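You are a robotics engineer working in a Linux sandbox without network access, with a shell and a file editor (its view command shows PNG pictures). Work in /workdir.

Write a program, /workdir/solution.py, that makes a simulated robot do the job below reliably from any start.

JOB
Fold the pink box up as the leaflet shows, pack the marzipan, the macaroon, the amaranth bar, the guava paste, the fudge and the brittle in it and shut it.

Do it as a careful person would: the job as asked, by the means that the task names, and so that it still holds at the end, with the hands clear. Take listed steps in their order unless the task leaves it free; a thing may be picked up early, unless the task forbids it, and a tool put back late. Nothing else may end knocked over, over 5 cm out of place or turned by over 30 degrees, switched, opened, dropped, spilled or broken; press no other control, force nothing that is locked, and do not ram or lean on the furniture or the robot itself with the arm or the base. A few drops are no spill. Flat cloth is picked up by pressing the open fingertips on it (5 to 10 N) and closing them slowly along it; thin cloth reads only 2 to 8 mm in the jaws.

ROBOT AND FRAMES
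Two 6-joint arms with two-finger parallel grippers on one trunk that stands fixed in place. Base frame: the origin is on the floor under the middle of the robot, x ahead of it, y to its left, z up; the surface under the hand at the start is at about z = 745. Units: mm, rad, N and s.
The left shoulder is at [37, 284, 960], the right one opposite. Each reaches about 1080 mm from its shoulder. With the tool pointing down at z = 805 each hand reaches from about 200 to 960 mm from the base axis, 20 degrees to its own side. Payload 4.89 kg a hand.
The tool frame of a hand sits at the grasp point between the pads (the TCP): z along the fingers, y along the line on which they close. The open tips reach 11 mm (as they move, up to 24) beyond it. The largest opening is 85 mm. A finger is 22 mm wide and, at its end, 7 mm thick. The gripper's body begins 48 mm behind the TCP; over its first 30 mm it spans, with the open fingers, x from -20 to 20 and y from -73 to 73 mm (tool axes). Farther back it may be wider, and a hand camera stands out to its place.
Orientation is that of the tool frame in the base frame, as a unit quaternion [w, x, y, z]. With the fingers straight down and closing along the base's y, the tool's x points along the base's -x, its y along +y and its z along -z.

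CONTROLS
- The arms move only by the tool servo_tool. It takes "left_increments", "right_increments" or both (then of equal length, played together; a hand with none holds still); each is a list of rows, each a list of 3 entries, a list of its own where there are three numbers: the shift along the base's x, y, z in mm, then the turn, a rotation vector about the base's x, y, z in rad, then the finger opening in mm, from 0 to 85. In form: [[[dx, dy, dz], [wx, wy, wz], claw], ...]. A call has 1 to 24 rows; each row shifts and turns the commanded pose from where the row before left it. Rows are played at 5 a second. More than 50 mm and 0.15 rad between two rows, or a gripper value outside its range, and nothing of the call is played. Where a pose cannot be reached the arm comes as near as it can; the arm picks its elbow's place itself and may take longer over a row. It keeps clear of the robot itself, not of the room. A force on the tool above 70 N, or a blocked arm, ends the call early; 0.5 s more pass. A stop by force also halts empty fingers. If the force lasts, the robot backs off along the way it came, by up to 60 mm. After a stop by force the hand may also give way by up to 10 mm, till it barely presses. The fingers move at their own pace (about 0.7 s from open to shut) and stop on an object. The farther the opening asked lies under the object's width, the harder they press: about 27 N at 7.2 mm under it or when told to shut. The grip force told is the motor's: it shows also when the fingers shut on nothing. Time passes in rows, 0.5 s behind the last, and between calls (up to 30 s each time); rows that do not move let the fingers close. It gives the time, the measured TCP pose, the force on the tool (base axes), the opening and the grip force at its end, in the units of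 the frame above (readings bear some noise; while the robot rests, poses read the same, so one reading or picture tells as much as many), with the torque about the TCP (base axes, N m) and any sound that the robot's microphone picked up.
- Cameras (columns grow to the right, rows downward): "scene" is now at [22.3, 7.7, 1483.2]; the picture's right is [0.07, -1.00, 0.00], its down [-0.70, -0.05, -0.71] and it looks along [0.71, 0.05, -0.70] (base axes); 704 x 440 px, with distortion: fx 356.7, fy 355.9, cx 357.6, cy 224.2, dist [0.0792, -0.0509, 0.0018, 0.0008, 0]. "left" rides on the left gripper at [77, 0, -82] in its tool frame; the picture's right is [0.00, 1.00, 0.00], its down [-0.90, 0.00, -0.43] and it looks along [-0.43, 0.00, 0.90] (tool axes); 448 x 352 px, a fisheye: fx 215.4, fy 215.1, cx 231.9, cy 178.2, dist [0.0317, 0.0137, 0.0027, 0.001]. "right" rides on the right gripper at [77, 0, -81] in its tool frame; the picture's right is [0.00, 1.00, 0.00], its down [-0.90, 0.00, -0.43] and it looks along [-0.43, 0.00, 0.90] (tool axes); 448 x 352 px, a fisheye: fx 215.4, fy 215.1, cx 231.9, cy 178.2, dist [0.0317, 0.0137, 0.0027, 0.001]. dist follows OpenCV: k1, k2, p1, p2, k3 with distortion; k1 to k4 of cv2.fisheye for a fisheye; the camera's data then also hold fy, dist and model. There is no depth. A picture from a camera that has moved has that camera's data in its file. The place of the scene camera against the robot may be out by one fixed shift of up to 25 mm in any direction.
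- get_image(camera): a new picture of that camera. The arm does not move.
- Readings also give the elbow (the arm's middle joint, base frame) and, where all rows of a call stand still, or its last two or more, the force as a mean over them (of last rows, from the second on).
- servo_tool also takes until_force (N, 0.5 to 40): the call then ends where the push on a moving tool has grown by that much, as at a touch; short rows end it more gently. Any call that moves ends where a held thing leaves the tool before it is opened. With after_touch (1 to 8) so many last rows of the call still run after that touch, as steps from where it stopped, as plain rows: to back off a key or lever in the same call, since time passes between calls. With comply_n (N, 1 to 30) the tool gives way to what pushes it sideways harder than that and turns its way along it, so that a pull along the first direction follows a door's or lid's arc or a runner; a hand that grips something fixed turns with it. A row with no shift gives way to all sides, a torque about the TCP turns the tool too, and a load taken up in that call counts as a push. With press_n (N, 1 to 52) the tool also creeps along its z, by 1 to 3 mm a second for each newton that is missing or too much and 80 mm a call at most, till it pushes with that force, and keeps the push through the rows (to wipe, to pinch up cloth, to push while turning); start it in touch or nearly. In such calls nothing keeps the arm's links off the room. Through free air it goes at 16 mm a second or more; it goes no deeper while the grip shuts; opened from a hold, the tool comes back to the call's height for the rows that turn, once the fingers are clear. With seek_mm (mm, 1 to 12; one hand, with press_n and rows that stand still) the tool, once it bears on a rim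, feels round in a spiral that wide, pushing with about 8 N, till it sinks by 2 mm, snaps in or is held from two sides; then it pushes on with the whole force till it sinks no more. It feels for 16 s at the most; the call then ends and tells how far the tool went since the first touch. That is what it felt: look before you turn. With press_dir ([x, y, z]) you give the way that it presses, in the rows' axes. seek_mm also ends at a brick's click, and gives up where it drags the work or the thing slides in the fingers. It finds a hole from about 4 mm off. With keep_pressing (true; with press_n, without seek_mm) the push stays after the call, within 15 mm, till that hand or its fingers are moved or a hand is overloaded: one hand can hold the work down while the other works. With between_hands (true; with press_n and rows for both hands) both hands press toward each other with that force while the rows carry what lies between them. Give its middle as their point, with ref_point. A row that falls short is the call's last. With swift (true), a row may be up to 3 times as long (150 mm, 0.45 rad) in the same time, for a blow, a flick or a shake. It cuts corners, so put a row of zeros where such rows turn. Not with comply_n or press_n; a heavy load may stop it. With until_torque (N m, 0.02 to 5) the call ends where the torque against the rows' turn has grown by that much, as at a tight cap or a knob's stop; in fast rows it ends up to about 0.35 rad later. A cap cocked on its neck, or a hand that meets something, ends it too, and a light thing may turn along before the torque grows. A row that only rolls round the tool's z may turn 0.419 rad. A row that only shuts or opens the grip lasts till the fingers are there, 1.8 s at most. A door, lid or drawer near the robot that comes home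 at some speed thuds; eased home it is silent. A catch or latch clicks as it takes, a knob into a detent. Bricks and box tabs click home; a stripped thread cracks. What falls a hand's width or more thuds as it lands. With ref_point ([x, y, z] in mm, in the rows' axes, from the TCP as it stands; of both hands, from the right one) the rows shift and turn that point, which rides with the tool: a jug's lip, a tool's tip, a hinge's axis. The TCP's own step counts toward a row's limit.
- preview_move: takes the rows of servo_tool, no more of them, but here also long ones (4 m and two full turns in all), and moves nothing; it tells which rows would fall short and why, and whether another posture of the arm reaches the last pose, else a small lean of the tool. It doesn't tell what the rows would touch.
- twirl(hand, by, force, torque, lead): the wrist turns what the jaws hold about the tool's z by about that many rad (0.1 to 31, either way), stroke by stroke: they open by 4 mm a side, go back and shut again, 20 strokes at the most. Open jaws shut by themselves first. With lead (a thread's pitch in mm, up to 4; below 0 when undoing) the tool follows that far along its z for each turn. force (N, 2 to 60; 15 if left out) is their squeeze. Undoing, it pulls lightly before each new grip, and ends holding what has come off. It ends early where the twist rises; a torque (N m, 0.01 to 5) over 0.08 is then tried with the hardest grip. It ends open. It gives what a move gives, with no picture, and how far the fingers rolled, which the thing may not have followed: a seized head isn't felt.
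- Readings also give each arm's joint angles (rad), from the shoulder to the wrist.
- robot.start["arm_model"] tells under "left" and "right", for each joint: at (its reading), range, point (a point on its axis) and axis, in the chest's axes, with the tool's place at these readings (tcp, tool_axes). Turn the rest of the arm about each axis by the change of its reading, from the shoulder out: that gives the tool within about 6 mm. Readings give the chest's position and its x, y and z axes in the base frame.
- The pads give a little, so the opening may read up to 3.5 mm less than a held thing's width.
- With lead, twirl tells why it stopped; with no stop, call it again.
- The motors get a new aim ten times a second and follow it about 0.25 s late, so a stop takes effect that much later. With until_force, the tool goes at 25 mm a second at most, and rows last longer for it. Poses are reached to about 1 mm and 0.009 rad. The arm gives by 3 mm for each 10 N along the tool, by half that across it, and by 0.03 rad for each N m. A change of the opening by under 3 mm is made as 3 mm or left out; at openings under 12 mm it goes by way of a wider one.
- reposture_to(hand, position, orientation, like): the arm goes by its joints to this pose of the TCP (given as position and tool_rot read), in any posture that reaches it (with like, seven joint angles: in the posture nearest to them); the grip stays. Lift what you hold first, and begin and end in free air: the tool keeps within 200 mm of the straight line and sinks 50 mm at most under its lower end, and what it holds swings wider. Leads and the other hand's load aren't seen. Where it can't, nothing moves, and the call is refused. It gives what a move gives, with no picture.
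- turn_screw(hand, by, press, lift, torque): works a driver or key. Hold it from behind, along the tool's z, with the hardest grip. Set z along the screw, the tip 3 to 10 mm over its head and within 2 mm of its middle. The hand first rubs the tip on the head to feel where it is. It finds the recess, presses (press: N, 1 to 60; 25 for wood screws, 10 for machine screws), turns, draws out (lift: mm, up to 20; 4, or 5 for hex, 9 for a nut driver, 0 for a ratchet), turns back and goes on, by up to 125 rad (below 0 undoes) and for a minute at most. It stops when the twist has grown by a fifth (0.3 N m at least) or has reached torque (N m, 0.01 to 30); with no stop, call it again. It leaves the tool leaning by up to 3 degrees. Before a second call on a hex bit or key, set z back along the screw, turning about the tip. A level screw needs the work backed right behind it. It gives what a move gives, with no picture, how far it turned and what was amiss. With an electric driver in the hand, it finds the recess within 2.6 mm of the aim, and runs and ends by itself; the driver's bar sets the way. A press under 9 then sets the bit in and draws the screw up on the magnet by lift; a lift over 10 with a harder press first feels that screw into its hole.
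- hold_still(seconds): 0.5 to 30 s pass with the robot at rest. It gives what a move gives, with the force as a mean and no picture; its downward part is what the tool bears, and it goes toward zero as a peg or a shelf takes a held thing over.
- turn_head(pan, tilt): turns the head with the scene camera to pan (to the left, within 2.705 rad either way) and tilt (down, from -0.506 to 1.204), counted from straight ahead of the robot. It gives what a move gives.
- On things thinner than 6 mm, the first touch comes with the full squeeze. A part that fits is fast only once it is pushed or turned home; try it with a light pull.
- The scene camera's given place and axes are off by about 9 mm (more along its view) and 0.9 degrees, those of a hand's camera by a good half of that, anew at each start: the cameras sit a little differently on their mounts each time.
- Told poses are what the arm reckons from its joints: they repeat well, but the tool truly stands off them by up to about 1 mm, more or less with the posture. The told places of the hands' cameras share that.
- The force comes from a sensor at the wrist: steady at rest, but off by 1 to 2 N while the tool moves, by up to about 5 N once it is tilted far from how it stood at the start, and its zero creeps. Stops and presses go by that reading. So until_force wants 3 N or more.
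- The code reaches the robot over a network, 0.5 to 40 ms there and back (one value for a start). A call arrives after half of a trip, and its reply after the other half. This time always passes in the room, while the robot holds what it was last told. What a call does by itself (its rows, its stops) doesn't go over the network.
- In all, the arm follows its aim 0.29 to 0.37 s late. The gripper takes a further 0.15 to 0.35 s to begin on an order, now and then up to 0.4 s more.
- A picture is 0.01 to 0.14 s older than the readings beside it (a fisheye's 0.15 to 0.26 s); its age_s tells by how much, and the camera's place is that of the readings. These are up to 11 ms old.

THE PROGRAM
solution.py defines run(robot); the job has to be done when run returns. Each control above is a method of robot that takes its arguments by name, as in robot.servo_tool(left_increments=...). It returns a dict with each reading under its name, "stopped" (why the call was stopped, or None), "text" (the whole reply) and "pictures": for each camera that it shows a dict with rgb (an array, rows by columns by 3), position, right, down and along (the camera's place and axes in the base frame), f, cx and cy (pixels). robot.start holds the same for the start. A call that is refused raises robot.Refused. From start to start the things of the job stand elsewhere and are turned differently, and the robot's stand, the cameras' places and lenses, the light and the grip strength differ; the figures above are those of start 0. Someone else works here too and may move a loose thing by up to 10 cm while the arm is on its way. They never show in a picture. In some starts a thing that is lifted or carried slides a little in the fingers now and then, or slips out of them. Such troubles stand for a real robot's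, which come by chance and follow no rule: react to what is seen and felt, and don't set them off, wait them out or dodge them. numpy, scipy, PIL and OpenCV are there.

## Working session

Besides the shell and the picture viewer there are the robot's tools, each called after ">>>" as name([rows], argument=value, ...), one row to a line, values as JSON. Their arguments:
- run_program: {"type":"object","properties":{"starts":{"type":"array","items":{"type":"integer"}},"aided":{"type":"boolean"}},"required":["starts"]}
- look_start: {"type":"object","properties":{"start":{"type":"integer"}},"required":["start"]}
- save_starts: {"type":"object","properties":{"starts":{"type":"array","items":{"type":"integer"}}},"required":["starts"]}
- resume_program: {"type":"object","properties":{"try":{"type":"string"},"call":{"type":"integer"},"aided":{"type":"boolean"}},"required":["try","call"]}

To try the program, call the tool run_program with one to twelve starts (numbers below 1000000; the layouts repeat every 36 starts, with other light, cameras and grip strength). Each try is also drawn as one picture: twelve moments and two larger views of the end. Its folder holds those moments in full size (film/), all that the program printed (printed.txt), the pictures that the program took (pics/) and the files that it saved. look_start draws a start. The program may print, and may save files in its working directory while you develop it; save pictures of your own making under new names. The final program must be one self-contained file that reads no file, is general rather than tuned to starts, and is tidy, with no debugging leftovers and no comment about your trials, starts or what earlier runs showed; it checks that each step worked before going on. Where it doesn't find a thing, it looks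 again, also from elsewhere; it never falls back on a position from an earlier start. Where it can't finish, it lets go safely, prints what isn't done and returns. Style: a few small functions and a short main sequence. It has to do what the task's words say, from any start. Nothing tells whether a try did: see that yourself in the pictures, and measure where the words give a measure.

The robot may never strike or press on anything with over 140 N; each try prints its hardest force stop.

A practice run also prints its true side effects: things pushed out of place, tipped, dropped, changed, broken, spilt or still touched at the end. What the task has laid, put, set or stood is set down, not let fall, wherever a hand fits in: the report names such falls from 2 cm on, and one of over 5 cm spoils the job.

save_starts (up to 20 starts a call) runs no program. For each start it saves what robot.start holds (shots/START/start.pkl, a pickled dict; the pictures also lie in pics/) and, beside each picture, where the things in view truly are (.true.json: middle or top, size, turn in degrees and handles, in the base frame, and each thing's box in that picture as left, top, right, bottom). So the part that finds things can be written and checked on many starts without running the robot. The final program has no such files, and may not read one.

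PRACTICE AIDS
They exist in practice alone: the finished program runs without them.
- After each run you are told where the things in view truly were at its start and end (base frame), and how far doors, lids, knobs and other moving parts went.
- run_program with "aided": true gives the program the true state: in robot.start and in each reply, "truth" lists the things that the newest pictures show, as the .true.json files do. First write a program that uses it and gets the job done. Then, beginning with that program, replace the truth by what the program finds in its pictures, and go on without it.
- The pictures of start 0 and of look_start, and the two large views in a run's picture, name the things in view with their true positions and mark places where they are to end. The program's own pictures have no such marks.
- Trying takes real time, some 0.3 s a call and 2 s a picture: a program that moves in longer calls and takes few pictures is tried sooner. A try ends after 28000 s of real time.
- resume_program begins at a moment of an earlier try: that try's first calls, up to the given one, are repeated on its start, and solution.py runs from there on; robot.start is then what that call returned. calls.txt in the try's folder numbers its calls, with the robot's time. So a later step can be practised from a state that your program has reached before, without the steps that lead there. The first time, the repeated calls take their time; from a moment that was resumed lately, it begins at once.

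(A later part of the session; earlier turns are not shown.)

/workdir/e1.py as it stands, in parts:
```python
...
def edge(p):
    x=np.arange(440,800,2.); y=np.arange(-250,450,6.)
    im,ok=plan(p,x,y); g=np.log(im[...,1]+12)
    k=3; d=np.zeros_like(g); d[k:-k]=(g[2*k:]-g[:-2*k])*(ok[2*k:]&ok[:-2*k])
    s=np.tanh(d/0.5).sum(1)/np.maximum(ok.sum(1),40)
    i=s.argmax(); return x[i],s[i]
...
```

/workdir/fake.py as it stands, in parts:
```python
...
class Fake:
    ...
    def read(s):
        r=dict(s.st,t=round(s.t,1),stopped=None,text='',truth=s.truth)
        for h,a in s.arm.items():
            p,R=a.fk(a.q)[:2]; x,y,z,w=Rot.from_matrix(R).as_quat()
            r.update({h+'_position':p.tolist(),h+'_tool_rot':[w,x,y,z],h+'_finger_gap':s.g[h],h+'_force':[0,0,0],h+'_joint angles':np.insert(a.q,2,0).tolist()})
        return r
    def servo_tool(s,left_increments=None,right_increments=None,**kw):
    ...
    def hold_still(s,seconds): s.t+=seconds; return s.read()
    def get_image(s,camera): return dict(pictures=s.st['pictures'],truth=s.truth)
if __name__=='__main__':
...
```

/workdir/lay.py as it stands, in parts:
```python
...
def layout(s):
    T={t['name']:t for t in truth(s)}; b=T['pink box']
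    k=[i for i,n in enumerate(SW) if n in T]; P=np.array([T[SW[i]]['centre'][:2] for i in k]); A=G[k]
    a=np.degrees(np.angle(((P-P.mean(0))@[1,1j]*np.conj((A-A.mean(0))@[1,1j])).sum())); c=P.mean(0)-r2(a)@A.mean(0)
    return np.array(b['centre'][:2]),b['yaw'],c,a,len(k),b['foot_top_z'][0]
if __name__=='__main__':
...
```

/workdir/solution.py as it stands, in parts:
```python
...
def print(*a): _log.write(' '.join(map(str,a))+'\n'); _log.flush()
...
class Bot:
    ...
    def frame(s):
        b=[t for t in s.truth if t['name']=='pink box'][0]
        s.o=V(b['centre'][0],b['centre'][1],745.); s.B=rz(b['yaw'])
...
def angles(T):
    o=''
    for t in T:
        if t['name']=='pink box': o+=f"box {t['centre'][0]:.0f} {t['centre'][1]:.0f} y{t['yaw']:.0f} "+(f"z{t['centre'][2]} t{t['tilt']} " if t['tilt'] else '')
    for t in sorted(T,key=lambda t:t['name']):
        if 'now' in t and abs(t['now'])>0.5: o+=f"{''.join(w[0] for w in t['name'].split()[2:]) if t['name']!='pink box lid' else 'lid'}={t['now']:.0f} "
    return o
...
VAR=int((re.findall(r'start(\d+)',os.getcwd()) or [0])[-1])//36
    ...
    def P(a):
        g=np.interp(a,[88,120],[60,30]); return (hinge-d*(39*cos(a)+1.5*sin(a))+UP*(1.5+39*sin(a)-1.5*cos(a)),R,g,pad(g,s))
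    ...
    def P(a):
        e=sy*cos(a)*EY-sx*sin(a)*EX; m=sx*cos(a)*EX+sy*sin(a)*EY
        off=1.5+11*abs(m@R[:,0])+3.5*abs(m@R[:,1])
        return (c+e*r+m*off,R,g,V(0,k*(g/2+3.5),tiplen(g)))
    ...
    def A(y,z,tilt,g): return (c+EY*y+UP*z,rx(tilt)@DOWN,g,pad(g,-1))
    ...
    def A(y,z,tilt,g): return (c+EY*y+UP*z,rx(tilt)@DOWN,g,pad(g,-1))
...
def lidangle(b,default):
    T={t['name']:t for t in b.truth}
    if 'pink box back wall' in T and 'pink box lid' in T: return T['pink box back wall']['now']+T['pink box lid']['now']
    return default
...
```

```bash
mkdir -p /workdir/src; cd /workdir/src; cat > a_core.py <<'E'
"""Fold the pink box, pack the six sweets in it and shut it.

Lengths are in mm and angles in degrees. The box frame has its origin on the table under the
middle of the floor, Y toward the lid, Z up, and X toward the side that is far from the robot.
"""
import re

import cv2
import numpy as np
from scipy.spatial.transform import Rotation

LEFT, RIGHT = HANDS = ("left", "right")
EX, EY, UP = np.eye(3)
DOWN = np.diag([-1.0, 1.0, -1.0])       # fingers down, closing along y, camera toward -x
STAY = (None, None)                     # a waypoint that only lets time pass
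TABLE_Z = 745.0
SHOULDER = {LEFT: np.array([60.0, 420.0]), RIGHT: np.array([60.0, -420.0])}


class Failed(Exception):
    """A step that did not work."""


# ---------------------------------------------------------------- geometry

def vec(*values):
    return np.array(values, float)


def sin(angle):
    return np.sin(np.radians(angle))


def cos(angle):
    return np.cos(np.radians(angle))


def heading(v):
    return np.degrees(np.arctan2(v[1], v[0]))


def wrap(angle, period=360):
    return (angle + period / 2) % period - period / 2


def rx(a):
    return np.array([[1, 0, 0], [0, cos(a), -sin(a)], [0, sin(a), cos(a)]])


def ry(a):
    return np.array([[cos(a), 0, sin(a)], [0, 1, 0], [-sin(a), 0, cos(a)]])


def rz(a):
    return np.array([[cos(a), -sin(a), 0], [sin(a), cos(a), 0], [0, 0, 1]])


def tip(gap, finger=0, edge=0):
    """A point at the fingers' ends in the tool frame: between them, or on the pad of finger +-1."""
    reach = np.interp(gap, [0, 20, 40, 60, 73, 85], [24.1, 24.3, 22.6, 19.1, 15.6, 11.2])
    return vec(edge, finger * gap / 2, reach)


# ---------------------------------------------------------------- moving the arms

class Arms:
    """Moves the hands through waypoints (point, orientation, opening, spot of the tool that goes
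    to the point), given in the working frame. None keeps what was there before."""

    def __init__(self, robot):
        self.robot, self.last, self.clicks = robot, robot.start, 0
        self.aim = {hand: self.pose(hand) for hand in HANDS}
        self.claw = {hand: min(85.0, self.gap(hand)) for hand in HANDS}
        self.set_frame((0, 0, 0), TABLE_Z)

    def set_frame(self, place, z=None):
        self.origin = vec(place[0], place[1], self.origin[2] if z is None else z)
        self.axes = rz(place[2])

    def pose(self, hand):
        w, x, y, z = self.last[hand + "_tool_rot"]
        return vec(*self.last[hand + "_position"]), Rotation.from_quat([x, y, z, w]).as_matrix()

    def gap(self, hand):
        return max(0.0, self.last[hand + "_finger_gap"])

    def force(self, hand):
        return self.axes.T @ self.last[hand + "_force"]

    def where(self, hand, spot):
        position, turn = self.pose(hand)
        return self.axes.T @ (position + turn @ spot - self.origin)

    def note(self, reply):
        self.last = reply
        self.clicks += sum(line.count("click") for line in reply["text"].splitlines() if "heard" in line)
        trace(self, reply)  #dev

    def wait(self, seconds):
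        self.note(self.robot.hold_still(seconds=seconds))

    def settle(self, hand):
        """Takes the pose that the hand rests at as the one that it was told."""
        self.wait(0.5)
        self.aim[hand] = self.pose(hand)

    def poses(self, hand, way, step, turn):
        """Cuts waypoints into poses that lie one row apart."""
        (position, rot), claw, out = self.aim[hand], self.claw[hand], []
        for point, orient, gap, spot in (tuple(w) + (None,) * (4 - len(w)) for w in way):
            claw = claw if gap is None else float(gap)
            rot2 = rot if orient is None else self.axes @ orient
            spot = tip(claw) if spot is None else spot
            position2 = position if point is None else self.origin + self.axes @ point - rot2 @ spot
            shift, swing = position2 - position, Rotation.from_matrix(rot2 @ rot.T).as_rotvec()
            count = max(1, int(np.ceil(max(np.linalg.norm(shift) / step, np.linalg.norm(swing) / turn))))
            out += [(position + shift * k, Rotation.from_rotvec(swing * k).as_matrix() @ rot, claw)
                    for k in np.arange(1, count + 1) / count]
            position, rot = position2, rot2
        return out

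    def rows(self, hand, poses):
        out = []
        for position, rot, claw in poses:
            shift = position - self.aim[hand][0]
            swing = Rotation.from_matrix(rot @ self.aim[hand][1].T).as_rotvec()
            shift *= min(1, 49.9 / (np.linalg.norm(shift) + 1e-9))
            swing *= min(1, 0.149 / (np.linalg.norm(swing) + 1e-9))
            out.append([shift.tolist(), swing.tolist(), claw])
            self.aim[hand] = self.aim[hand][0] + shift, Rotation.from_rotvec(swing).as_matrix() @ self.aim[hand][1]
            self.claw[hand] = claw
        return out

    def move(self, ways, step=45.0, turn=0.14, **options):
        """Plays the ways of one or both hands; tells whether a touch ended them."""
        plan = {hand: self.poses(hand, way, step, turn) for hand, way in ways.items()}
        length = max(len(poses) for poses in plan.values())
        plan = {hand: poses + poses[-1:] * (length - len(poses)) for hand, poses in plan.items()}
        done = resumed = 0
        while done < length:
            rows = {hand + "_increments": self.rows(hand, poses[done:done + 24]) for hand, poses in plan.items()}
            self.note(self.robot.servo_tool(**rows, **options))
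            why = self.last["stopped"]
            if not why:
                done += 24
                continue
            self.aim.update({hand: self.pose(hand) for hand in plan})
            if "held thing" in why and resumed < 6:     # card that slides off a pad counts as that
                done, resumed = done + int(re.search(r"row (\d+)", why).group(1)) - 1, resumed + 1
            elif "until_force" in options:
                return True
            else:
                raise Failed("an arm was stopped: " + why)
        for hand in plan:
            astray = np.linalg.norm(self.pose(hand)[0] - self.aim[hand][0])
            if astray > 4 and np.linalg.norm(self.force(hand)) < 3 and "press_n" not in options:
                say("   ASTRAY", hand, (self.pose(hand)[0] - self.aim[hand][0]).round(1))  #dev
                self.settle(hand)
        return False

    def go(self, hand, *way, **options):
        return self.move({hand: way}, **options)

    def offset(self, hand, by, gap=None):
        """The waypoint that lies so far from where the hand was last sent."""
        return self.axes.T @ (self.aim[hand][0] - self.origin) + by, None, gap, vec(0, 0, 0)

    def shift(self, hand, by, gap=None, **options):
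        return self.go(hand, self.offset(hand, by, gap), **options)

    def press(self, hand, newtons, way=-UP, rows=3, **options):
        self.go(hand, *[STAY] * rows, press_n=newtons, press_dir=(self.axes @ way).tolist(), **options)

    def bear_down(self, hand, newtons):
        """Keeps a hand that touches the work pressing on it while the other one moves."""
        self.shift(hand, -UP * newtons / 3.1, step=6)
        self.press(hand, newtons, keep_pressing=True)

    def lift_off(self, hand, height, gap=None):
        self.shift(hand, UP * height, gap)
        self.settle(hand)
E
cat > z_dev.py <<'E'


# ---------------------------------------------------------------- dev only
import os, pickle, json
_log=open('log.txt','w'); _dat=open('data.pkl','wb')
START=int((re.findall(r'start(\d+)',os.getcwd()) or [0])[-1]); VAR=START//36
TRUTH={}; _now=[[]]
def say(*a): _log.write(' '.join(map(str,a))+'\n'); _log.flush()
def absorb(reply):
    _now[0]=reply.get('truth',[])
    for t in _now[0]: TRUTH[t['name']]=dict(t,t=reply.get('t'))
def trace(arms,reply):
    absorb(reply)
    extra=[l for l in reply['text'].split('\n') if l and not l.startswith(('t:','left','right','chest','head','stopped'))]
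    if extra: say('   NOTE',str(extra)[:300])
    if reply['stopped']: say('   STOPPED',reply['stopped'][:90])
def angles():
    o=''
    for t in _now[0]:
        if t['name']=='pink box': o+=f"box {t['centre'][0]:.0f} {t['centre'][1]:.0f} y{t['yaw']:.0f} "+(f"z{t['centre'][2]:.0f} t{t['tilt']} " if t['tilt'] else '')
    for t in sorted(_now[0],key=lambda t:t['name']):
        if 'now' in t and abs(t['now'])>1.5: o+=f"{''.join(w[0] for w in t['name'].split()[2:]) if t['name']!='pink box lid' else 'lid'}={t['now']:.0f} "
    return o
def show(arms,tag,h=None):
    o=tag
    for k in HANDS:
        if h in (None,k): o+=f" |{k[0]} {np.round(arms.where(k,tip(arms.gap(k)))).astype(int).tolist()} F{np.round(arms.force(k)).astype(int).tolist()} g{arms.gap(k):.0f}".replace(', ',' ')
    say(f"[{arms.last['t']}]",o,angles())
def snap(arms,tag,cams=('left','right','scene')):
    pics={}
    for c in cams:
        r=arms.robot.get_image(camera=c); absorb(r); p=dict(r['pictures'][c]); p['truth']=r.get('truth',[])
        p['rgb']=cv2.imencode('.png',np.asarray(p['rgb'])[...,::-1].copy())[1]; pics[c]=p
    pickle.dump(dict(tag=tag,pics=pics,last={k:v for k,v in arms.last.items() if k not in('pictures','truth')},truth=dict(TRUTH),origin=arms.origin,axes=arms.axes),_dat); _dat.flush()
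E
cat > b_see_aided.py <<'E'


# ---------------------------------------------------------------- aided stand-in for the eyes
def project(p,X):
    X=np.asarray(X,float); sh=X.shape[:-1]
    c=(X.reshape(-1,3)-np.array(p['position']))@np.array([p['right'],p['down'],p['along']]).T; d=p['dist']
    r=np.hypot(c[:,0],c[:,1])+1e-9; th=np.arctan2(r,c[:,2]); t2=th*th
    td=th*(1+t2*(d[0]+t2*(d[1]+t2*(d[2]+t2*d[3]))))
    return np.c_[p['f']*c[:,0]/r*td+p['cx'],p['fy']*c[:,1]/r*td+p['cy']].reshape(*sh,2)
def edge1(p):
    x=np.arange(440,800,2.); y=np.arange(-250,450,6.)
    uv=project(p,np.stack(np.broadcast_arrays(x[:,None],y[None,:],745.),-1)).astype(np.float32); h,w=p['rgb'].shape[:2]
    ok=(uv[...,0]>1)&(uv[...,0]<w-2)&(uv[...,1]>1)&(uv[...,1]<h-2)
    g=np.log(cv2.remap(np.asarray(p['rgb']),uv[...,0],uv[...,1],cv2.INTER_LINEAR)[...,1]+12.)
    k=3; d=np.zeros_like(g); d[k:-k]=(g[2*k:]-g[:-2*k])*(ok[2*k:]&ok[:-2*k])
    return x[(np.tanh(d/0.5).sum(1)/np.maximum(ok.sum(1),40)).argmax()]
class Eyes:
    def __init__(s,arms):
        s.arms=arms; absorb(arms.robot.start); P=arms.robot.start.get('pictures',{})
        s.edge=np.mean([edge1(P[h]) for h in HANDS]) if 'left' in P and arms.last['t']==0 else 580; say('edge',s.edge,'VAR',VAR)
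    def box(s,tag,cams=('left','right','scene')):
        snap(s.arms,tag,cams); t=TRUTH['pink box']; place=vec(t['centre'][0],t['centre'][1],t['yaw']); s.arms.set_frame(place); show(s.arms,'LOOK '+tag); return place
    def lid(s):
        return TRUTH['pink box back wall']['now']+TRUTH['pink box lid']['now'] if 'pink box lid' in TRUTH and TRUTH['pink box back wall']['now']>20 else 44
    def sweet(s,name):
        t=TRUTH[name]; return vec(t['centre'][0],t['centre'][1],t['foot_top_z'][0]),t['yaw']
    def clutter(s):
        G=np.array([(-78,36),(-78,-36),(0,36),(0,-36),(78,36),(78,-36)],float); N=list(SWEETS)
        k=[i for i,n in enumerate(N) if n in TRUTH]; P=np.array([TRUTH[N[i]]['centre'][:2] for i in k]); A=G[k]
        a=np.degrees(np.angle(((P-P.mean(0))@[1,1j]*np.conj((A-A.mean(0))@[1,1j])).sum())); R=rz(a)[:2,:2]; c=P.mean(0)-R@A.mean(0)
        return c+np.array([(u,v) for u in np.linspace(-115,115,12) for v in np.linspace(-75,75,8)])@R.T
E
cat > c_job.py <<'E'


# ---------------------------------------------------------------- placing the blank

FINGERS_ACROSS = rz(-90) @ DOWN         # closing along X, camera toward the lid
FRONT_HINGE, BACK_HINGE = vec(0, -96.6, 0), vec(0, 96.6, 1.5)


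def leaning(hand, point):
    """A closed hand's orientation, leaning toward its shoulder as far as reaching the point takes."""
    away = point[:2] - SHOULDER[hand]
    lean = np.degrees(np.arcsin(np.clip((np.linalg.norm(away) - 870) / 266, 0, 0.75)))
    return rz(heading(away)) @ ry(-lean) @ rz(70 if hand == RIGHT else 0) @ DOWN


def work_place(eyes, inset, yaw, room, least_y):
    """A place for the box at the table's edge, with room between its front and the board."""
    x, clutter = eyes.edge + inset, eyes.clutter()
    near = clutter[np.abs(clutter[:, 0] - x) < 150]
    return vec(x, max([least_y, *(near[:, 1] + room)]), yaw)


def drag(arms, start, goal):
    """Slides the flat blank with a closed fingertip of each hand."""
    spots = {LEFT: vec(0, 200, 0), RIGHT: vec(0, -170, 0)}

    def point(hand, place, z):
        return vec(place[0], place[1], z) + rz(place[2]) @ spots[hand]

    arms.set_frame((0, 0, 0))
    turn = {hand: leaning(hand, point(hand, start, 0)) for hand in HANDS}
    arms.move({hand: [(point(hand, start, z), turn[hand], 0) for z in (120, 12)] + [STAY] for hand in HANDS})
    arms.move({hand: [(point(hand, start, 0), None), STAY, STAY] for hand in HANDS}, step=6)
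    show(arms, 'touch'); say('   z', [arms.where(h, tip(0))[2].round(2) for h in HANDS])  #dev
    depth = {hand: np.clip((arms.force(hand)[2] - 10) / 2.6, -6, 6) for hand in HANDS}
    aside = vec(start[0], max(start[1], goal[1]) + 15, start[2])
    path = [*np.linspace(start, aside, 2), *np.linspace(aside, goal, 9)[1:]]
    arms.move({hand: [(point(hand, place, depth[hand]), None) for place in path] + [STAY] for hand in HANDS}, step=20)
    show(arms, 'dragged'); say('   z', [arms.where(h, tip(0))[2].round(2) for h in HANDS])  #dev
    arms.move({hand: [(point(hand, goal, z), None) for z in (12, 120)] for hand in HANDS})


def place_blank(arms, eyes):
    arms.move({LEFT: [(vec(740, 250, 250), ry(12) @ DOWN, 85)], RIGHT: [(vec(740, -130, 250), ry(12) @ DOWN, 85)]})
    start = eyes.box('survey')
    goal = work_place(eyes, 108, -8, 255, 190)
    say('goal', goal)  #dev
    drag(arms, start, goal)
    arms.set_frame(goal)
    for roll, x, y, z in ((70, 10, 160, 190), (0, 40, 140, 200), (-90, -20, 120, 170)):
        arms.move({LEFT: [(vec(x, y + 10, z), rz(roll) @ DOWN, 85)], RIGHT: [(vec(x, -y - 10, z), rx(12) @ rz(-roll) @ DOWN, 85)]})
        eyes.box('calib')


# ---------------------------------------------------------------- sides and ears

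def hold_floor(arms, hand, y, turn, newtons=32):
    """Pins the box to the table with a closed fingertip on its floor."""
    corner = tip(0, edge=11 * np.sign(-turn[2, 0]))
    arms.go(hand, (vec(0, y, 95), turn, 0, corner), (vec(0, y, 12), turn, 0, corner), (vec(0, y, 3), turn, 0, corner))
    arms.bear_down(hand, newtons)
    show(arms, 'hold', hand)  #dev


def peel_far_side(arms, hinge):
    """Lifts the far side off the table by the friction of a pad pushed against its edge."""
    turn, pad, width = ry(5) @ FINGERS_ACROSS, tip(60, 1), 47.8
    start = hinge + EX * (width + 7) - UP * 0.7
    pushed = start - EX * 9
    arms.go(LEFT, *[(point, turn, 60, pad) for point in (start + UP * 70, start + UP * 6, start)], STAY, STAY,
            (start - EX * 5, turn, 60, pad), (pushed, turn, 60, pad))
    arms.press(LEFT, 16, -EX, rows=6)
    show(arms, 'edge ' + str(arms.where(LEFT, pad).round(1)), LEFT)  #dev
    arms.go(LEFT, *[(pushed - EX * width + (width - a / 48) * vec(cos(a), 0, sin(a)), turn, 60, pad)
                    for a in np.linspace(8, 48, 6)], step=10)
    show(arms, 'peeled', LEFT)  #dev
    arms.shift(LEFT, vec(22, 0, 3))
    arms.settle(LEFT)


def fold_side(arms, side):
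    """Folds a side up and well over, so that it springs back to upright."""
    hinge, out = vec(side * 91.5, 10, 0), side * EX

    def on_face(a, radius):
        return hinge + UP * 1.5 + radius * (out * cos(a) + UP * sin(a)) + 1.5 * (out * sin(a) - UP * cos(a))

    def under_edge(a, tilt):
        turn = ry(side * tilt) @ FINGERS_ACROSS
        return on_face(a, 47.8) + turn[:, 2] * 14 - out * 1.0, turn, 60, tip(60, side)

    def over(a):
        gap = np.interp(a, [88, 120], [60, 30])
        return on_face(a, 39), ry(side * 5) @ FINGERS_ACROSS, gap, tip(gap, side)

    if side > 0:
        peel_far_side(arms, hinge)
        rise = [under_edge(a, 5) for a in np.arange(20, 84, 9)]
    else:                               # this side overhangs the table's edge
        rise = [under_edge(a, np.interp(a, [0, 83], [55, 5])) for a in np.arange(-7, 84, 9)]
    first, rest = rise[0][0], rise[0][1:]
    outside = first + out * (12 if side > 0 else 32)
    arms.go(LEFT, (outside + UP * (25 if side > 0 else 70), *rest), (outside, *rest), *rise,
            *[over(a) for a in np.linspace(88, 146, 8)], STAY, STAY)
    show(arms, 'over', LEFT)  #dev
    arms.wait(4)
    arms.go(LEFT, *[over(a) for a in (130, 113, 96, 80)],
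            *[(hinge + out * 22 + UP * z, over(0)[1], 60, tip(60, side)) for z in (40, 75)])


def fold_ear(arms, hand, side, end, turn):
    """Sweeps an ear inward with one finger, then pinches it flat against its side."""
    inner = -1 if turn[0, 1] * side > 0 else 1
    pivot = vec(side * 93.5, end * 93.2, 18)

    def sweep(a):
        along, normal = vec(-side * sin(a), end * cos(a), 0), vec(side * cos(a), end * sin(a), 0)
        clear = 1.5 + 11 * abs(normal @ turn[:, 0]) + 3.5 * abs(normal @ turn[:, 1])
        return pivot + along * 40 + normal * clear, turn, 55, tip(55, inner) + EY * inner * 3.5

    def pinch(gap, lift=0):
        return vec(side * 91.5, end * 67.2, 18 + lift), turn, gap, tip(gap, -inner)

    first = sweep(-25)
    arms.go(hand, (first[0] + UP * 55, *first[1:]), first, *[sweep(a) for a in np.linspace(-10, 125, 10)],
            *[pinch(gap) for gap in (40, 30, 22, 17)], STAY, STAY)
    show(arms, 'ear over', hand)  #dev
    arms.go(hand, pinch(25), pinch(25), pinch(25, 56))


def fold_sides_and_ears(arms, eyes):
    hold_floor(arms, RIGHT, -55, rx(35) @ rz(90) @ DOWN, 35)
    arms.go(LEFT, (vec(-50, 40, 130), FINGERS_ACROSS, 85))
    eyes.box('held')
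    for side in (-1, 1):
        fold_side(arms, side)
        arms.go(LEFT, (vec(side * 50, 40, 130), FINGERS_ACROSS, 85))
        eyes.box('side')
    for side in (1, -1):
        fold_ear(arms, LEFT, side, 1, FINGERS_ACROSS)
    arms.go(LEFT, (vec(0, 70, 140), FINGERS_ACROSS, 85))
    eyes.box('back ears')
    arms.lift_off(RIGHT, 100)
    turn = rx(22) @ rz(90) @ DOWN
    arms.go(RIGHT, (vec(0, -110, 130), turn, 85))
    hold_floor(arms, LEFT, 45, rx(-25) @ FINGERS_ACROSS, 30)
    eyes.box('swapped')
    for side in (1, -1):
        fold_ear(arms, RIGHT, side, -1, turn)
    arms.go(RIGHT, (vec(0, -110, 130), turn, 85))
    eyes.box('front ears')


# ---------------------------------------------------------------- the double front wall

def front_pose(y, z, tilt, gap):
    """The right hand's outer pad, so far inward from the front hinge and so high."""
    return FRONT_HINGE + vec(0, y, z), rx(tilt) @ ry(-15) @ DOWN, gap, tip(gap, -1, 8)


def grip_near_side(arms):
    point, turn = vec(-91.5, 35, 16), rx(-15) @ FINGERS_ACROSS
    arms.go(LEFT, (point + UP * 70, turn, 40), (point, turn, 40))
    arms.go(LEFT, (point, turn, 0))
    show(arms, 'side grip', LEFT)  #dev


def raise_front(arms):
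    """Tips the box to get a finger under the front strip, and stands the strip up."""
    arms.go(RIGHT, front_pose(-116, 110, 33, 60), front_pose(-116, 40, 33, 60))
    arms.shift(LEFT, UP * 33, step=15)
    show(arms, 'box lifted')  #dev
    arms.go(RIGHT, front_pose(-116, 3, 33, 60), STAY, STAY, front_pose(-92, 3, 33, 60), front_pose(-92, 6, 33, 60))
    arms.shift(LEFT, -UP * 33, step=15)
    arms.bear_down(LEFT, 18)
    show(arms, 'box down')  #dev

    def arc(a):
        radius = np.interp(a, [0, 50, 100], [92, 86, 80])
        return front_pose(-radius * cos(a), radius * sin(a), np.interp(a, [30, 90], [33, 10]), 60)

    arms.go(RIGHT, *[arc(a) for a in range(10, 91, 8)])
    show(arms, 'front up', RIGHT)  #dev
    arms.go(RIGHT, *[arc(a) for a in (75, 60, 45)], *[front_pose(y, z, 0, 60) for y, z in ((-100, 60), (-110, 70), (-110, 125))])


def roll_front(arms):
    """Breaks the two top creases by rolling the strip over the ears with the closed fingers."""
    def over_top(a):
        clear = 1.5 + max(4 * cos(a), 12 * cos(a) - 15 * sin(a))
        return 38 * sin(a) - clear * cos(a), 51.7 + 38 * cos(a) + clear * sin(a)

    def way(*points):
        return [front_pose(y, z, 0, 0) for y, z in points]

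    arms.go(RIGHT, *way((-112, 125), (-112, 50), *[(-85 * cos(a) - 13, 85 * sin(a)) for a in range(40, 91, 10)],
                        *[over_top(a) for a in range(15, 91, 15)]), STAY, STAY)
    show(arms, 'rolled', RIGHT)  #dev
    arms.go(RIGHT, *way((38, 20)), STAY, STAY, step=6)
    show(arms, 'pushed', RIGHT)  #dev
    arms.wait(2)
    arms.go(RIGHT, *way((38, 55), (20, 125)), step=20)
    arms.go(RIGHT, front_pose(-85, 110, 30, 85))


def lock_front(arms):
    """Folds the inner wall down between the fingers and drives its tabs into the floor."""
    def fold(a):
        z = np.interp(a, [40, 90], [36, 14])
        reach = vec(1 + 6.6 * min(1, a / 90) + 38 * sin(a) - 1.5 * cos(a), 51.7 + 38 * cos(a) + 1.5 * sin(a) - z)
        return front_pose(-1, z, heading(reach), np.linalg.norm(reach))

    arms.go(RIGHT, *[front_pose(*p) for p in ((-85, 85, 30, 85), (-56, 26, 30, 85), (-25, 26, 30, 85), (-10, 32, 30, 85),
                                              (-1, 36, 30, 85), (-1, 36, 60, 85), (-1, 36, 60, 70))], STAY, STAY)
    show(arms, 'wall up', RIGHT)  #dev
    arms.go(RIGHT, *[fold(a) for a in (40, 55, 70, 80, 90)], STAY, *[fold(a) for a in (100, 110, 120, 130, 140, 148)], STAY, STAY)
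    show(arms, 'fold 148', RIGHT)  #dev
    arms.go(RIGHT, *[front_pose(-1.5, *p) for p in ((18, 4, 26), (21, 0, 22), (24, 0, 18), (26, 0, 14))], *[STAY] * 4)
    show(arms, 'gap 14', RIGHT)  #dev
    arms.go(RIGHT, front_pose(-1.5, 26, 0, 10.5), *[STAY] * 4)
    show(arms, 'gap 10.5', RIGHT)  #dev
    for _ in range(3):
        arms.go(RIGHT, front_pose(3.3, 26, 0, 0), *[STAY] * 4)
        show(arms, 'clamped', RIGHT)  #dev
        for z in (18, 12, 6):
            arms.go(RIGHT, front_pose(3.3, z, 0, 0), STAY, STAY, step=3)
            show(arms, 'slid', RIGHT)  #dev
        arms.go(RIGHT, front_pose(3.3, 18, 0, 0), front_pose(-6, 18, 0, 19), *[STAY] * 4, front_pose(-6, 26, 0, 19))
        show(arms, 'opened', RIGHT)  #dev
        if arms.clicks >= 2:
            break


def fold_front(arms, eyes):
    arms.lift_off(LEFT, 80)
    grip_near_side(arms)
    arms.go(RIGHT, (vec(0, -160, 130), rx(22) @ DOWN, 60))
    raise_front(arms)
    eyes.box('front raised')
    roll_front(arms)
    eyes.box('front rolled')
    lock_front(arms)
    arms.go(RIGHT, front_pose(-20, 26, 0, 40), front_pose(-20, 130, 0, 40), front_pose(-20, 130, 0, 85))
    eyes.box('front locked')


def turn_box(arms, eyes):
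    """Carries the box by its front wall to where the lid hangs over the table's edge."""
    goal = work_place(eyes, 115, 22, 160, 170)
    say('goal', goal)  #dev
    arms.go(RIGHT, front_pose(-17, 90, 0, 40), front_pose(-17, 20, 0, 40))
    arms.go(RIGHT, front_pose(3.3, 20, 0, 0), STAY, STAY)
    arms.go(LEFT, (None, None, 40), *[STAY] * 3)
    arms.lift_off(LEFT, 90)
    arms.go(LEFT, (vec(-150, 150, 170), ry(-20) @ FINGERS_ACROSS, 85))
    arms.go(RIGHT, front_pose(3.3, 28, 0, 0))
    arms.set_frame(goal)
    arms.go(RIGHT, front_pose(3.3, 28, 0, 0), front_pose(3.3, 20, 0, 0), STAY, step=20, turn=0.07)
    show(arms, 'carried', RIGHT)  #dev
    arms.go(RIGHT, front_pose(-12, 20, 0, 30), *[STAY] * 3, front_pose(-12, 110, 0, 30))
    eyes.box('turned')


# ---------------------------------------------------------------- back wall, wings and flap

def lid_frame(angle):
    """The lid's hinge, its direction and its inner normal when it stands at this angle."""
    wall = min(angle, 90)
    return BACK_HINGE + 50.1 * vec(0, cos(wall), sin(wall)), vec(0, cos(angle), sin(angle)), vec(0, -sin(angle), cos(angle))


def raise_back(arms):
    """Stands the back wall up by lifting the lid where it overhangs the table."""
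    turn = ry(-52) @ FINGERS_ACROSS

    def arc(a):
        return vec(np.interp(a, [0, 90], [-108, -100]), 96.6 + 103 * cos(a), 103 * sin(a)), turn, 0

    arms.go(LEFT, (vec(-160, 200, 90), turn, 0), (vec(-160, 200, -22), turn, 0), *[arc(a) for a in range(-14, 92, 7)], STAY, STAY)
    show(arms, 'lid up', LEFT)  #dev
    arms.wait(3)
    arms.go(LEFT, *[arc(a) for a in range(84, 25, -9)], (vec(-170, 190, 50), turn, 0), (vec(-200, 230, 140), turn, 0))


def flap_frame(part, angle, swing, slant):
    """For a wing (part +-1) or the flap (0): the tool's orientation, the crease, outward, inner normal."""
    hinge, along, normal = lid_frame(angle)
    if part:
        out, axis, crease = part * EX, along, hinge + part * EX * 87.1 + along * 150
    else:
        out, axis, crease = along, -EX, hinge + along * 183
    across = cos(swing) * out - sin(swing) * normal
    z = -(axis * cos(slant) + across * sin(slant))
    x = -part * (across * cos(slant) - axis * sin(slant)) if part else -EX
    return np.c_[x, np.cross(z, x), z], crease, out, normal


def twist_flap(arms, part, rest):
    """Pinches a wing or the flap and breaks its crease by turning the hand about it."""
    top = 100 if part else 110
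    back = 0.585 * (top - 15)           # where the card springs back to

    def pose(a, gap, angle, lift=0):
        turn, crease, out, normal = flap_frame(part, angle, -a, np.interp(a, [0, 100], [10, 32]) if part else 90)
        point = crease + (25 if part else 18) * (cos(a) * out + sin(a) * normal) - turn[:, 2] * lift
        return point - (5 * lid_frame(angle)[1] if part else 0), turn, gap, vec(0, 0, 24)

    dip = 0 if part else 20
    arms.go(LEFT, pose(0, 80, rest - 3, 125), pose(0, 80, rest - 3))
    arms.go(LEFT, pose(0, 80, rest), pose(0, 2, rest))
    show(arms, 'pinch', LEFT)  #dev
    arms.go(LEFT, *[pose(a, 2, rest - dip * a / top) for a in np.linspace(8, top, top // 8)], STAY, STAY)
    show(arms, 'twisted', LEFT)  #dev
    arms.go(LEFT, *[pose(a, 8, rest + np.interp(a, [back, top], [6, -dip])) for a in np.linspace(top - 8, back, 6)],
            pose(back, 40, rest + 3), pose(back, 40, rest + 3, 100 if part else 60))


def squeeze_flap(arms, part, top):
    """Stands the lid up with one finger and presses a wing or the flap flat on it with the other."""
    def pose(a, angle, wider=0, lift=0, aside=0):
        swing = 90 - a / 2
        turn, crease, out, normal = flap_frame(part, angle, swing, np.clip(angle - 15, 0, 30) if part else 90)
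        if not part:
            turn = rx(max(0, swing - angle + 3)) @ turn
        finger = 1 if turn[:, 1] @ (sin(swing) * out + cos(swing) * normal) < 0 else -1
        gap = min(85, 60 * cos(a / 2) + 3 * sin(a / 2) + wider)
        point = crease + out * (aside - 30) - 1.5 * normal + lift * (lid_frame(angle)[1] if part else -turn[:, 2])
        return point, turn, gap, tip(gap, finger, 11 * part)

    if part:
        approach = [pose(50, 40, 30, 130, 80), pose(50, 20, 30, 60, 90), pose(50, 20, 30, 0, 50)]
    else:
        approach = [(vec(0, 400, 290), rx(-50) @ DOWN, 85), pose(50, 42, 30, 140), pose(50, 26, 30, 120)]
    arms.go(LEFT, *approach, *[pose(50, angle, 30) for angle in np.linspace(20 if part else 26, 92, 10)])
    show(arms, 'caught', LEFT)  #dev
    arms.go(LEFT, pose(50, 92, 12), *[pose(a, 92) for a in np.linspace(50, top, 12)], *[STAY] * 4)
    show(arms, 'squeezed', LEFT)  #dev
    arms.wait(1 if part else 4)
    aside = 40 if part else 0
    arms.go(LEFT, *[pose(a, 92) for a in np.linspace(top - 10, 90, 5)], *[pose(90, angle, 15) for angle in np.linspace(85, 34, 7)],
            pose(90, 34, 35, 100, aside), pose(90, 50, 35, 140, aside))


def fold_lid(arms, eyes):
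    hold_floor(arms, RIGHT, -20, ry(-15) @ rx(20) @ DOWN)
    eyes.box('held')
    raise_back(arms)
    eyes.box('back')
    for part, top in ((-1, 168), (1, 168), (0, (174, 180)[VAR % 2])):
        twist_flap(arms, part, eyes.lid())
        eyes.box('twisted')
        squeeze_flap(arms, part, top)
        eyes.box('squeezed')
    arms.lift_off(RIGHT, 130)


# ---------------------------------------------------------------- packing and shutting

# name: length, width, height, X in the box, Y where it comes down, Y where it is left, tilt of the hand
SWEETS = {
    "marzipan": (43, 43, 17, 37, -27, -27, 0),
    "macaroon": (43, 43, 20, -35, -27, -27, 0),
    "amaranth bar": (50, 34, 18, 37, 38, 3, 6),
    "guava paste": (42, 32, 19, -35, 38, 3, 6),
    "fudge": (52, 28, 19, 37, 58, 58, 12),
    "brittle": (50, 32, 17, -35, 58, 58, 12),
}
PACK_LEAN = 24


def grasp_turn(point, yaw, is_round):
    """The hand's orientation for a sweet: closing across it, and leaning enough to reach it."""
    away = point[:2] - SHOULDER[RIGHT]
    off = 0 if is_round else wrap(yaw - heading(away), 180)
    short = np.linalg.norm(away) - 905
    for lean, tilt in ((PACK_LEAN, 0), (28, 0), (28, 6), (31, 6), (31, 12), (32, 18)):
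        turn = rz(heading(away) + off) @ rx(-np.sign(off) * tilt) @ ry(-lean) @ DOWN
        if 266 * turn[:2, 2] @ away / np.linalg.norm(away) >= short:
            break
    return turn


def pack(arms, eyes, name, box):
    length, width, height, x, entry, y, tilt = SWEETS[name]
    spot = tip(width) + vec(0, 0, 0)
    arms.set_frame((0, 0, 0))
    point, yaw = eyes.sweet(name)
    point = point - UP * arms.origin[2]
    turn = grasp_turn(point, yaw, length == width)
    arms.go(RIGHT, (point + UP * 110 - turn[:, 2] * 20, turn, 85, spot))
    snap(arms, 'over ' + name, (RIGHT,))  #dev
    point, yaw = eyes.sweet(name)
    point = point - UP * arms.origin[2]
    turn = grasp_turn(point, yaw, length == width)
    low = 2.5 + 11 * abs(turn[2, 0]) + width / 2 * abs(turn[2, 1])
    arms.go(RIGHT, *[(point + UP * z, turn, width + 22, spot) for z in (60, 35, low)], STAY)
    arms.go(RIGHT, (None, None, max(0, width - (8, 4)[VAR // 2 % 2])))
    say('   grip', name, arms.last['right_finger_gap'], arms.last['right_finger_force'])  #dev
    arms.go(RIGHT, (point + UP * 30, turn, None, spot), (point + UP * 110, turn, None, spot))
    snap(arms, 'lifted ' + name, (RIGHT,))  #dev
    arms.set_frame(box)
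    lean = np.degrees(np.arcsin(abs(turn[2, 0])))
    turn = rx(tilt) @ ry(-PACK_LEAN) @ DOWN
    low = 3 + low + length / 2 * sin(abs(lean - PACK_LEAN)) + width / 2 * sin(tilt)
    arms.go(RIGHT, (vec(x, entry, 110), turn, None, spot))
    snap(arms, 'above ' + name, (RIGHT,))  #dev
    arms.go(RIGHT, (vec(x, entry, 45), turn, None, spot))
    arms.go(RIGHT, *[(vec(x, *p), turn, None, spot) for p in ((entry, low + 3), (y, low + 3), (y, low))], STAY, step=12)
    show(arms, 'down ' + name, RIGHT)  #dev
    arms.go(RIGHT, (None, None, width + 7), STAY, STAY, STAY)
    arms.go(RIGHT, (vec(x, y, 45), turn, None, spot), (vec(0, -20, 120), rx(8) @ ry(-PACK_LEAN) @ DOWN, None, spot), (None, None, 85), step=25)
    box = eyes.box('packed ' + name)
    say('   at', name, (arms.axes.T @ (vec(*TRUTH[name]['centre']) - arms.origin)).round(), TRUTH[name]['yaw'], TRUTH[name]['tilt'])  #dev
    return box


def shut(arms, eyes):
    """Swings the lid shut with one closed hand while the other keeps the box from sliding."""
    def behind_lid(angle, clear=0):
        hinge, along, normal = lid_frame(angle)
        return hinge + along * 165 - normal * (5 + clear), rx(np.interp(angle, [28, 90, 180], [-85, -65, -15])) @ DOWN, 0

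    stop = rx(50) @ DOWN
    arms.go(RIGHT, (vec(0, -150, 110), stop, 0), (vec(0, -125, 25), stop, 0), (vec(0, -103, 25), stop, 0))
    arms.go(LEFT, (vec(0, 400, 220), behind_lid(28)[1], 0), (vec(0, 390, 100), behind_lid(28)[1], 0),
            *[behind_lid(a) for a in np.linspace(28, 90, 8)], *[behind_lid(a) for a in range(100, 161, 10)], STAY)
    show(arms, 'shut 160'); snap(arms, 'shut 160')  #dev
    for a in (166, 172, 177, 180):
        arms.go(LEFT, behind_lid(a), STAY, until_force=20)
        show(arms, 'shut %d' % a)  #dev
    arms.go(LEFT, behind_lid(180, -6), STAY, until_force=15)
    show(arms, 'pressed'); snap(arms, 'pressed')  #dev
    arms.wait(3)
    arms.go(LEFT, behind_lid(180, 20), behind_lid(180, 110), step=8)
    arms.go(RIGHT, (vec(0, -130, 30), stop, 0), (vec(0, -160, 130), rx(20) @ DOWN, 85))
    eyes.box('shut')
    arms.wait(20)
    eyes.box('later')


def run(robot):
    arms = Arms(robot)
    eyes = Eyes(arms)
    place_blank(arms, eyes)
    fold_sides_and_ears(arms, eyes)
    fold_front(arms, eyes)
    turn_box(arms, eyes)
    fold_lid(arms, eyes)
    box = eyes.box('open')
    arms.set_frame((0, 0, 0))
    arms.go(RIGHT, (vec(*eyes.clutter().mean(0), 190), DOWN, 85))
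    snap(arms, 'board')  #dev
    for name in SWEETS:
        box = pack(arms, eyes, name, box)
    shut(arms, eyes)
E
cd ..; cat src/a_core.py src/b_see_aided.py src/c_job.py src/z_dev.py > solution.py
cat > fk.py <<'E'
"""fk.py layouts... : run solution.py on the kinematic stand-in"""
import sys,os,builtins,copy,numpy as np
from fake import *
from multiprocessing import Pool
def one(s):
    src=open('/workdir/solution.py').read(); d=f'/tmp/f{s}/start{s}'; os.makedirs(d,exist_ok=True); os.chdir(d); G={}; exec(src,G); out=[]; tag=['']
    G['show']=lambda a,t,h=None:tag.__setitem__(0,t.split('[')[0]); G['snap']=lambda *a:None
    f=Fake(s,None,lambda *a:out.append(f'{s} after "{tag[0]}" '+' '.join(map(str,a)).strip())); f.truth=copy.deepcopy(f.truth); f.start=f.read()
    wp=G['work_place']
    def wp2(*a):
        g=wp(*a); f.goal=g; return g
    G['work_place']=wp2; sf=G['Arms'].set_frame
    def sf2(self,place,z=None):
        sf(self,place,z)
        if place is getattr(f,'goal',None):
            t=[t for t in f.truth if t['name']=='pink box'][0]; t['centre']=[place[0],place[1],746]; t['yaw']=place[2]; G['TRUTH']['pink box']=t
    G['Arms'].set_frame=sf2
    try: G['run'](f)
    except Exception as e: out.append(f'{s} EXC {e!r}')
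    return out,f.t,f.n
if __name__=='__main__':
    L=[int(a) for a in sys.argv[1:]] or range(36)
    for s,(out,t,n) in zip(L,Pool(2).map(one,L)):
        print('\n'.join(out)); print(s,'time',round(t),n)
E
python3 fk.py 0 2 21 2>&1 | cut -c1-230
```

```text
0 after "dragged" FAKE call 6 ['left', 'right'] gap 181 ['cam', 'knuckle'] low 169 link dq 0.14 elbow 1.29 xmax 788 11 [('r', 12, 0, np.float64(0.05), [0.5, 0.6, 1.3, 2.1, 1.5, -3.1])] ('r', 22, 0, np.float64(1.45))
0 after "LOOK calib" FAKE call 7 ['left', 'right'] gap 167 ['link', 'link'] low 213 link dq 0.13 elbow 1.13 xmax 805 9 [('r', 0, 0, np.float64(1.58), [0.4, 0.6, 1.3, 2.0, 1.4, -3.1])] ('r', 8, 1, np.float64(2.66))
0 after "LOOK calib" FAKE call 8 ['left', 'right'] gap 160 ['link', 'link'] low 203 link dq 3.12 elbow 1.29 xmax 799 3 [('r', 0, 0, np.float64(2.79), [0.4, 0.7, 1.1, 2.0, 1.4, -3.1])] ('r', 2, 0, np.float64(3.04))
0 after "LOOK held" FAKE call 13 ['left'] gap 53 ['block', 'block'] low -13 link dq 0.36 elbow 1.93 xmax 688 0 []
0 after "LOOK held" FAKE call 86 ['left'] gap 127 ['tip', 'knuckle'] low -24 knuckle dq 0.26 elbow 2.40 xmax 569 0 []
0 after "LOOK twisted" FAKE call 94 ['left'] gap 242 ['tip', 'knuckle'] low 8 cam dq 0.29 elbow 2.50 xmax 553 0 []
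0 after "squeezed" FAKE call 97 ['left'] gap 100 ['knuckle', 'w23'] low 74 cam dq 0.52 elbow 2.50 xmax 605 0 []
0 after "LOOK twisted" FAKE call 114 ['left'] gap 113 ['tip', 'w3'] low 176 link dq 0.74 elbow 2.05 xmax 686 0 []
0 time 402 182
2 after "LOOK held" FAKE call 13 ['left'] gap 53 ['block', 'block'] low -13 link dq 0.31 elbow 1.64 xmax 786 0 []
2 after "LOOK side" FAKE call 24 ['left'] gap 90 ['block', 'block'] low 61 link dq 0.20 elbow 0.99 xmax 1019 0 []
2 after "LOOK swapped" FAKE call 34 ['right'] gap 96 ['tip', 'tip'] low -70 link dq 0.34 elbow 0.33 xmax 967 3 [('r', 3, 31, np.float64(0.06), [0.3, 1.6, 0.0, 1.5, 1.2, -1.1])] ('r', 5, 39, np.float64(0.07))
2 after "ear over" FAKE call 35 ['right'] gap 103 ['tip', 'tip'] low 60 link dq 0.05 elbow 0.31 xmax 915 0 []
2 after "LOOK held" FAKE call 86 ['left'] gap 127 ['tip', 'knuckle'] low -24 knuckle dq 0.22 elbow 2.17 xmax 667 0 []
2 after "LOOK twisted" FAKE call 94 ['left'] gap 242 ['tip', 'knuckle'] low 8 cam dq 0.30 elbow 2.31 xmax 651 0 []
2 after "squeezed" FAKE call 97 ['left'] gap 98 ['knuckle', 'w23'] low 74 cam dq 0.51 elbow 2.40 xmax 703 0 []
2 after "caught" FAKE call 106 ['left'] gap 85 ['tip', 'knuckle'] low 139 link dq 0.17 elbow 0.03 xmax 991 6 [('l', 11, 36, np.float64(0.09), [-0.1, 1.3, 0.0, 0.7, 1.3, 0.5])] ('l', 12, 101, np.float64(0.28))
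2 after "squeezed" FAKE call 107 ['left'] gap 87 ['tip', 'knuckle'] low 153 link dq 0.24 elbow 1.24 xmax 993 6 [('l', 0, 118, np.float64(0.32), [-0.1, 1.3, 0.0, 0.7, 1.4, 0.4])] ('l', 2, 153, np.float64(0.39))
2 after "LOOK twisted" FAKE call 113 ['left'] gap 167 ['tip', 'knuckle'] low 58 link dq 0.50 elbow 1.79 xmax 755 0 []
2 after "LOOK twisted" FAKE call 114 ['left'] gap 113 ['tip', 'w3'] low 176 link dq 0.72 elbow 1.76 xmax 784 0 []
2 after "pressed" FAKE call 182 ['right'] gap 25 ['link', 'link'] low 35 knuckle dq 0.13 elbow 0.36 xmax 967 0 []
2 time 404 182
21 after "dragged" FAKE call 6 ['left', 'right'] gap 190 ['cam', 'link'] low 134 link dq 0.15 elbow 0.83 xmax 831 10 [('r', 12, 0, np.float64(0.11), [0.5, 0.8, 1.1, 2.2, 1.3, -3.1])] ('r', 21, 0, np.float64(1.35))
21 after "LOOK calib" FAKE call 7 ['left', 'right'] gap 171 ['link', 'link'] low 213 link dq 0.13 elbow 0.56 xmax 848 9 [('r', 0, 0, np.float64(1.48), [0.5, 0.9, 0.8, 1.8, 1.4, -3.1])] ('r', 8, 0, np.float64(2.57))
21 after "LOOK calib" FAKE call 8 ['left', 'right'] gap 163 ['block', 'block'] low 203 link dq 3.08 elbow 0.80 xmax 842 4 [('r', 0, 0, np.float64(2.7), [0.5, 1.0, 0.6, 1.7, 1.4, -3.1])] ('r', 3, 0, np.float64(3.07))
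21 after "LOOK held" FAKE call 13 ['left'] gap 53 ['block', 'block'] low -13 link dq 0.36 elbow 1.87 xmax 731 0 []
21 after "LOOK swapped" FAKE call 34 ['right'] gap 96 ['tip', 'tip'] low -0 link dq 0.36 elbow 0.22 xmax 912 3 [('r', 3, 65, np.float64(0.12), [0.4, 1.5, 0.0, 1.6, 1.2, -1.0])] ('r', 4, 70, np.float64(0.12))
21 after "ear over" FAKE call 35 ['right'] gap 103 ['tip', 'tip'] low 60 link dq 0.06 elbow 0.20 xmax 860 0 []
21 after "LOOK front raised" FAKE call 51 ['right'] gap 37 ['block', 'cam'] low 97 link dq 0.13 elbow 0.29 xmax 755 0 []
21 after "rolled" FAKE call 52 ['right'] gap 36 ['block', 'cam'] low 67 link dq 0.01 elbow 0.33 xmax 755 0 []
21 after "pushed" FAKE call 53 ['right'] gap 36 ['block', 'cam'] low 85 link dq 0.04 elbow 0.36 xmax 755 0 []
21 after "opened" FAKE call 74 ['right'] gap 65 ['body2', 'link'] low 72 link dq 0.21 elbow 0.32 xmax 756 0 []
21 after "LOOK held" FAKE call 86 ['left'] gap 127 ['tip', 'knuckle'] low -24 knuckle dq 0.28 elbow 2.38 xmax 612 0 []
21 after "LOOK twisted" FAKE call 94 ['left'] gap 242 ['tip', 'knuckle'] low 8 cam dq 0.27 elbow 2.32 xmax 596 0 []
21 after "squeezed" FAKE call 97 ['left'] gap 102 ['knuckle', 'w23'] low 74 cam dq 0.47 elbow 2.36 xmax 648 0 []
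21 after "LOOK twisted" FAKE call 114 ['left'] gap 113 ['tip', 'w3'] low 176 link dq 0.63 elbow 1.91 xmax 729 0 []
21 time 407 182
```

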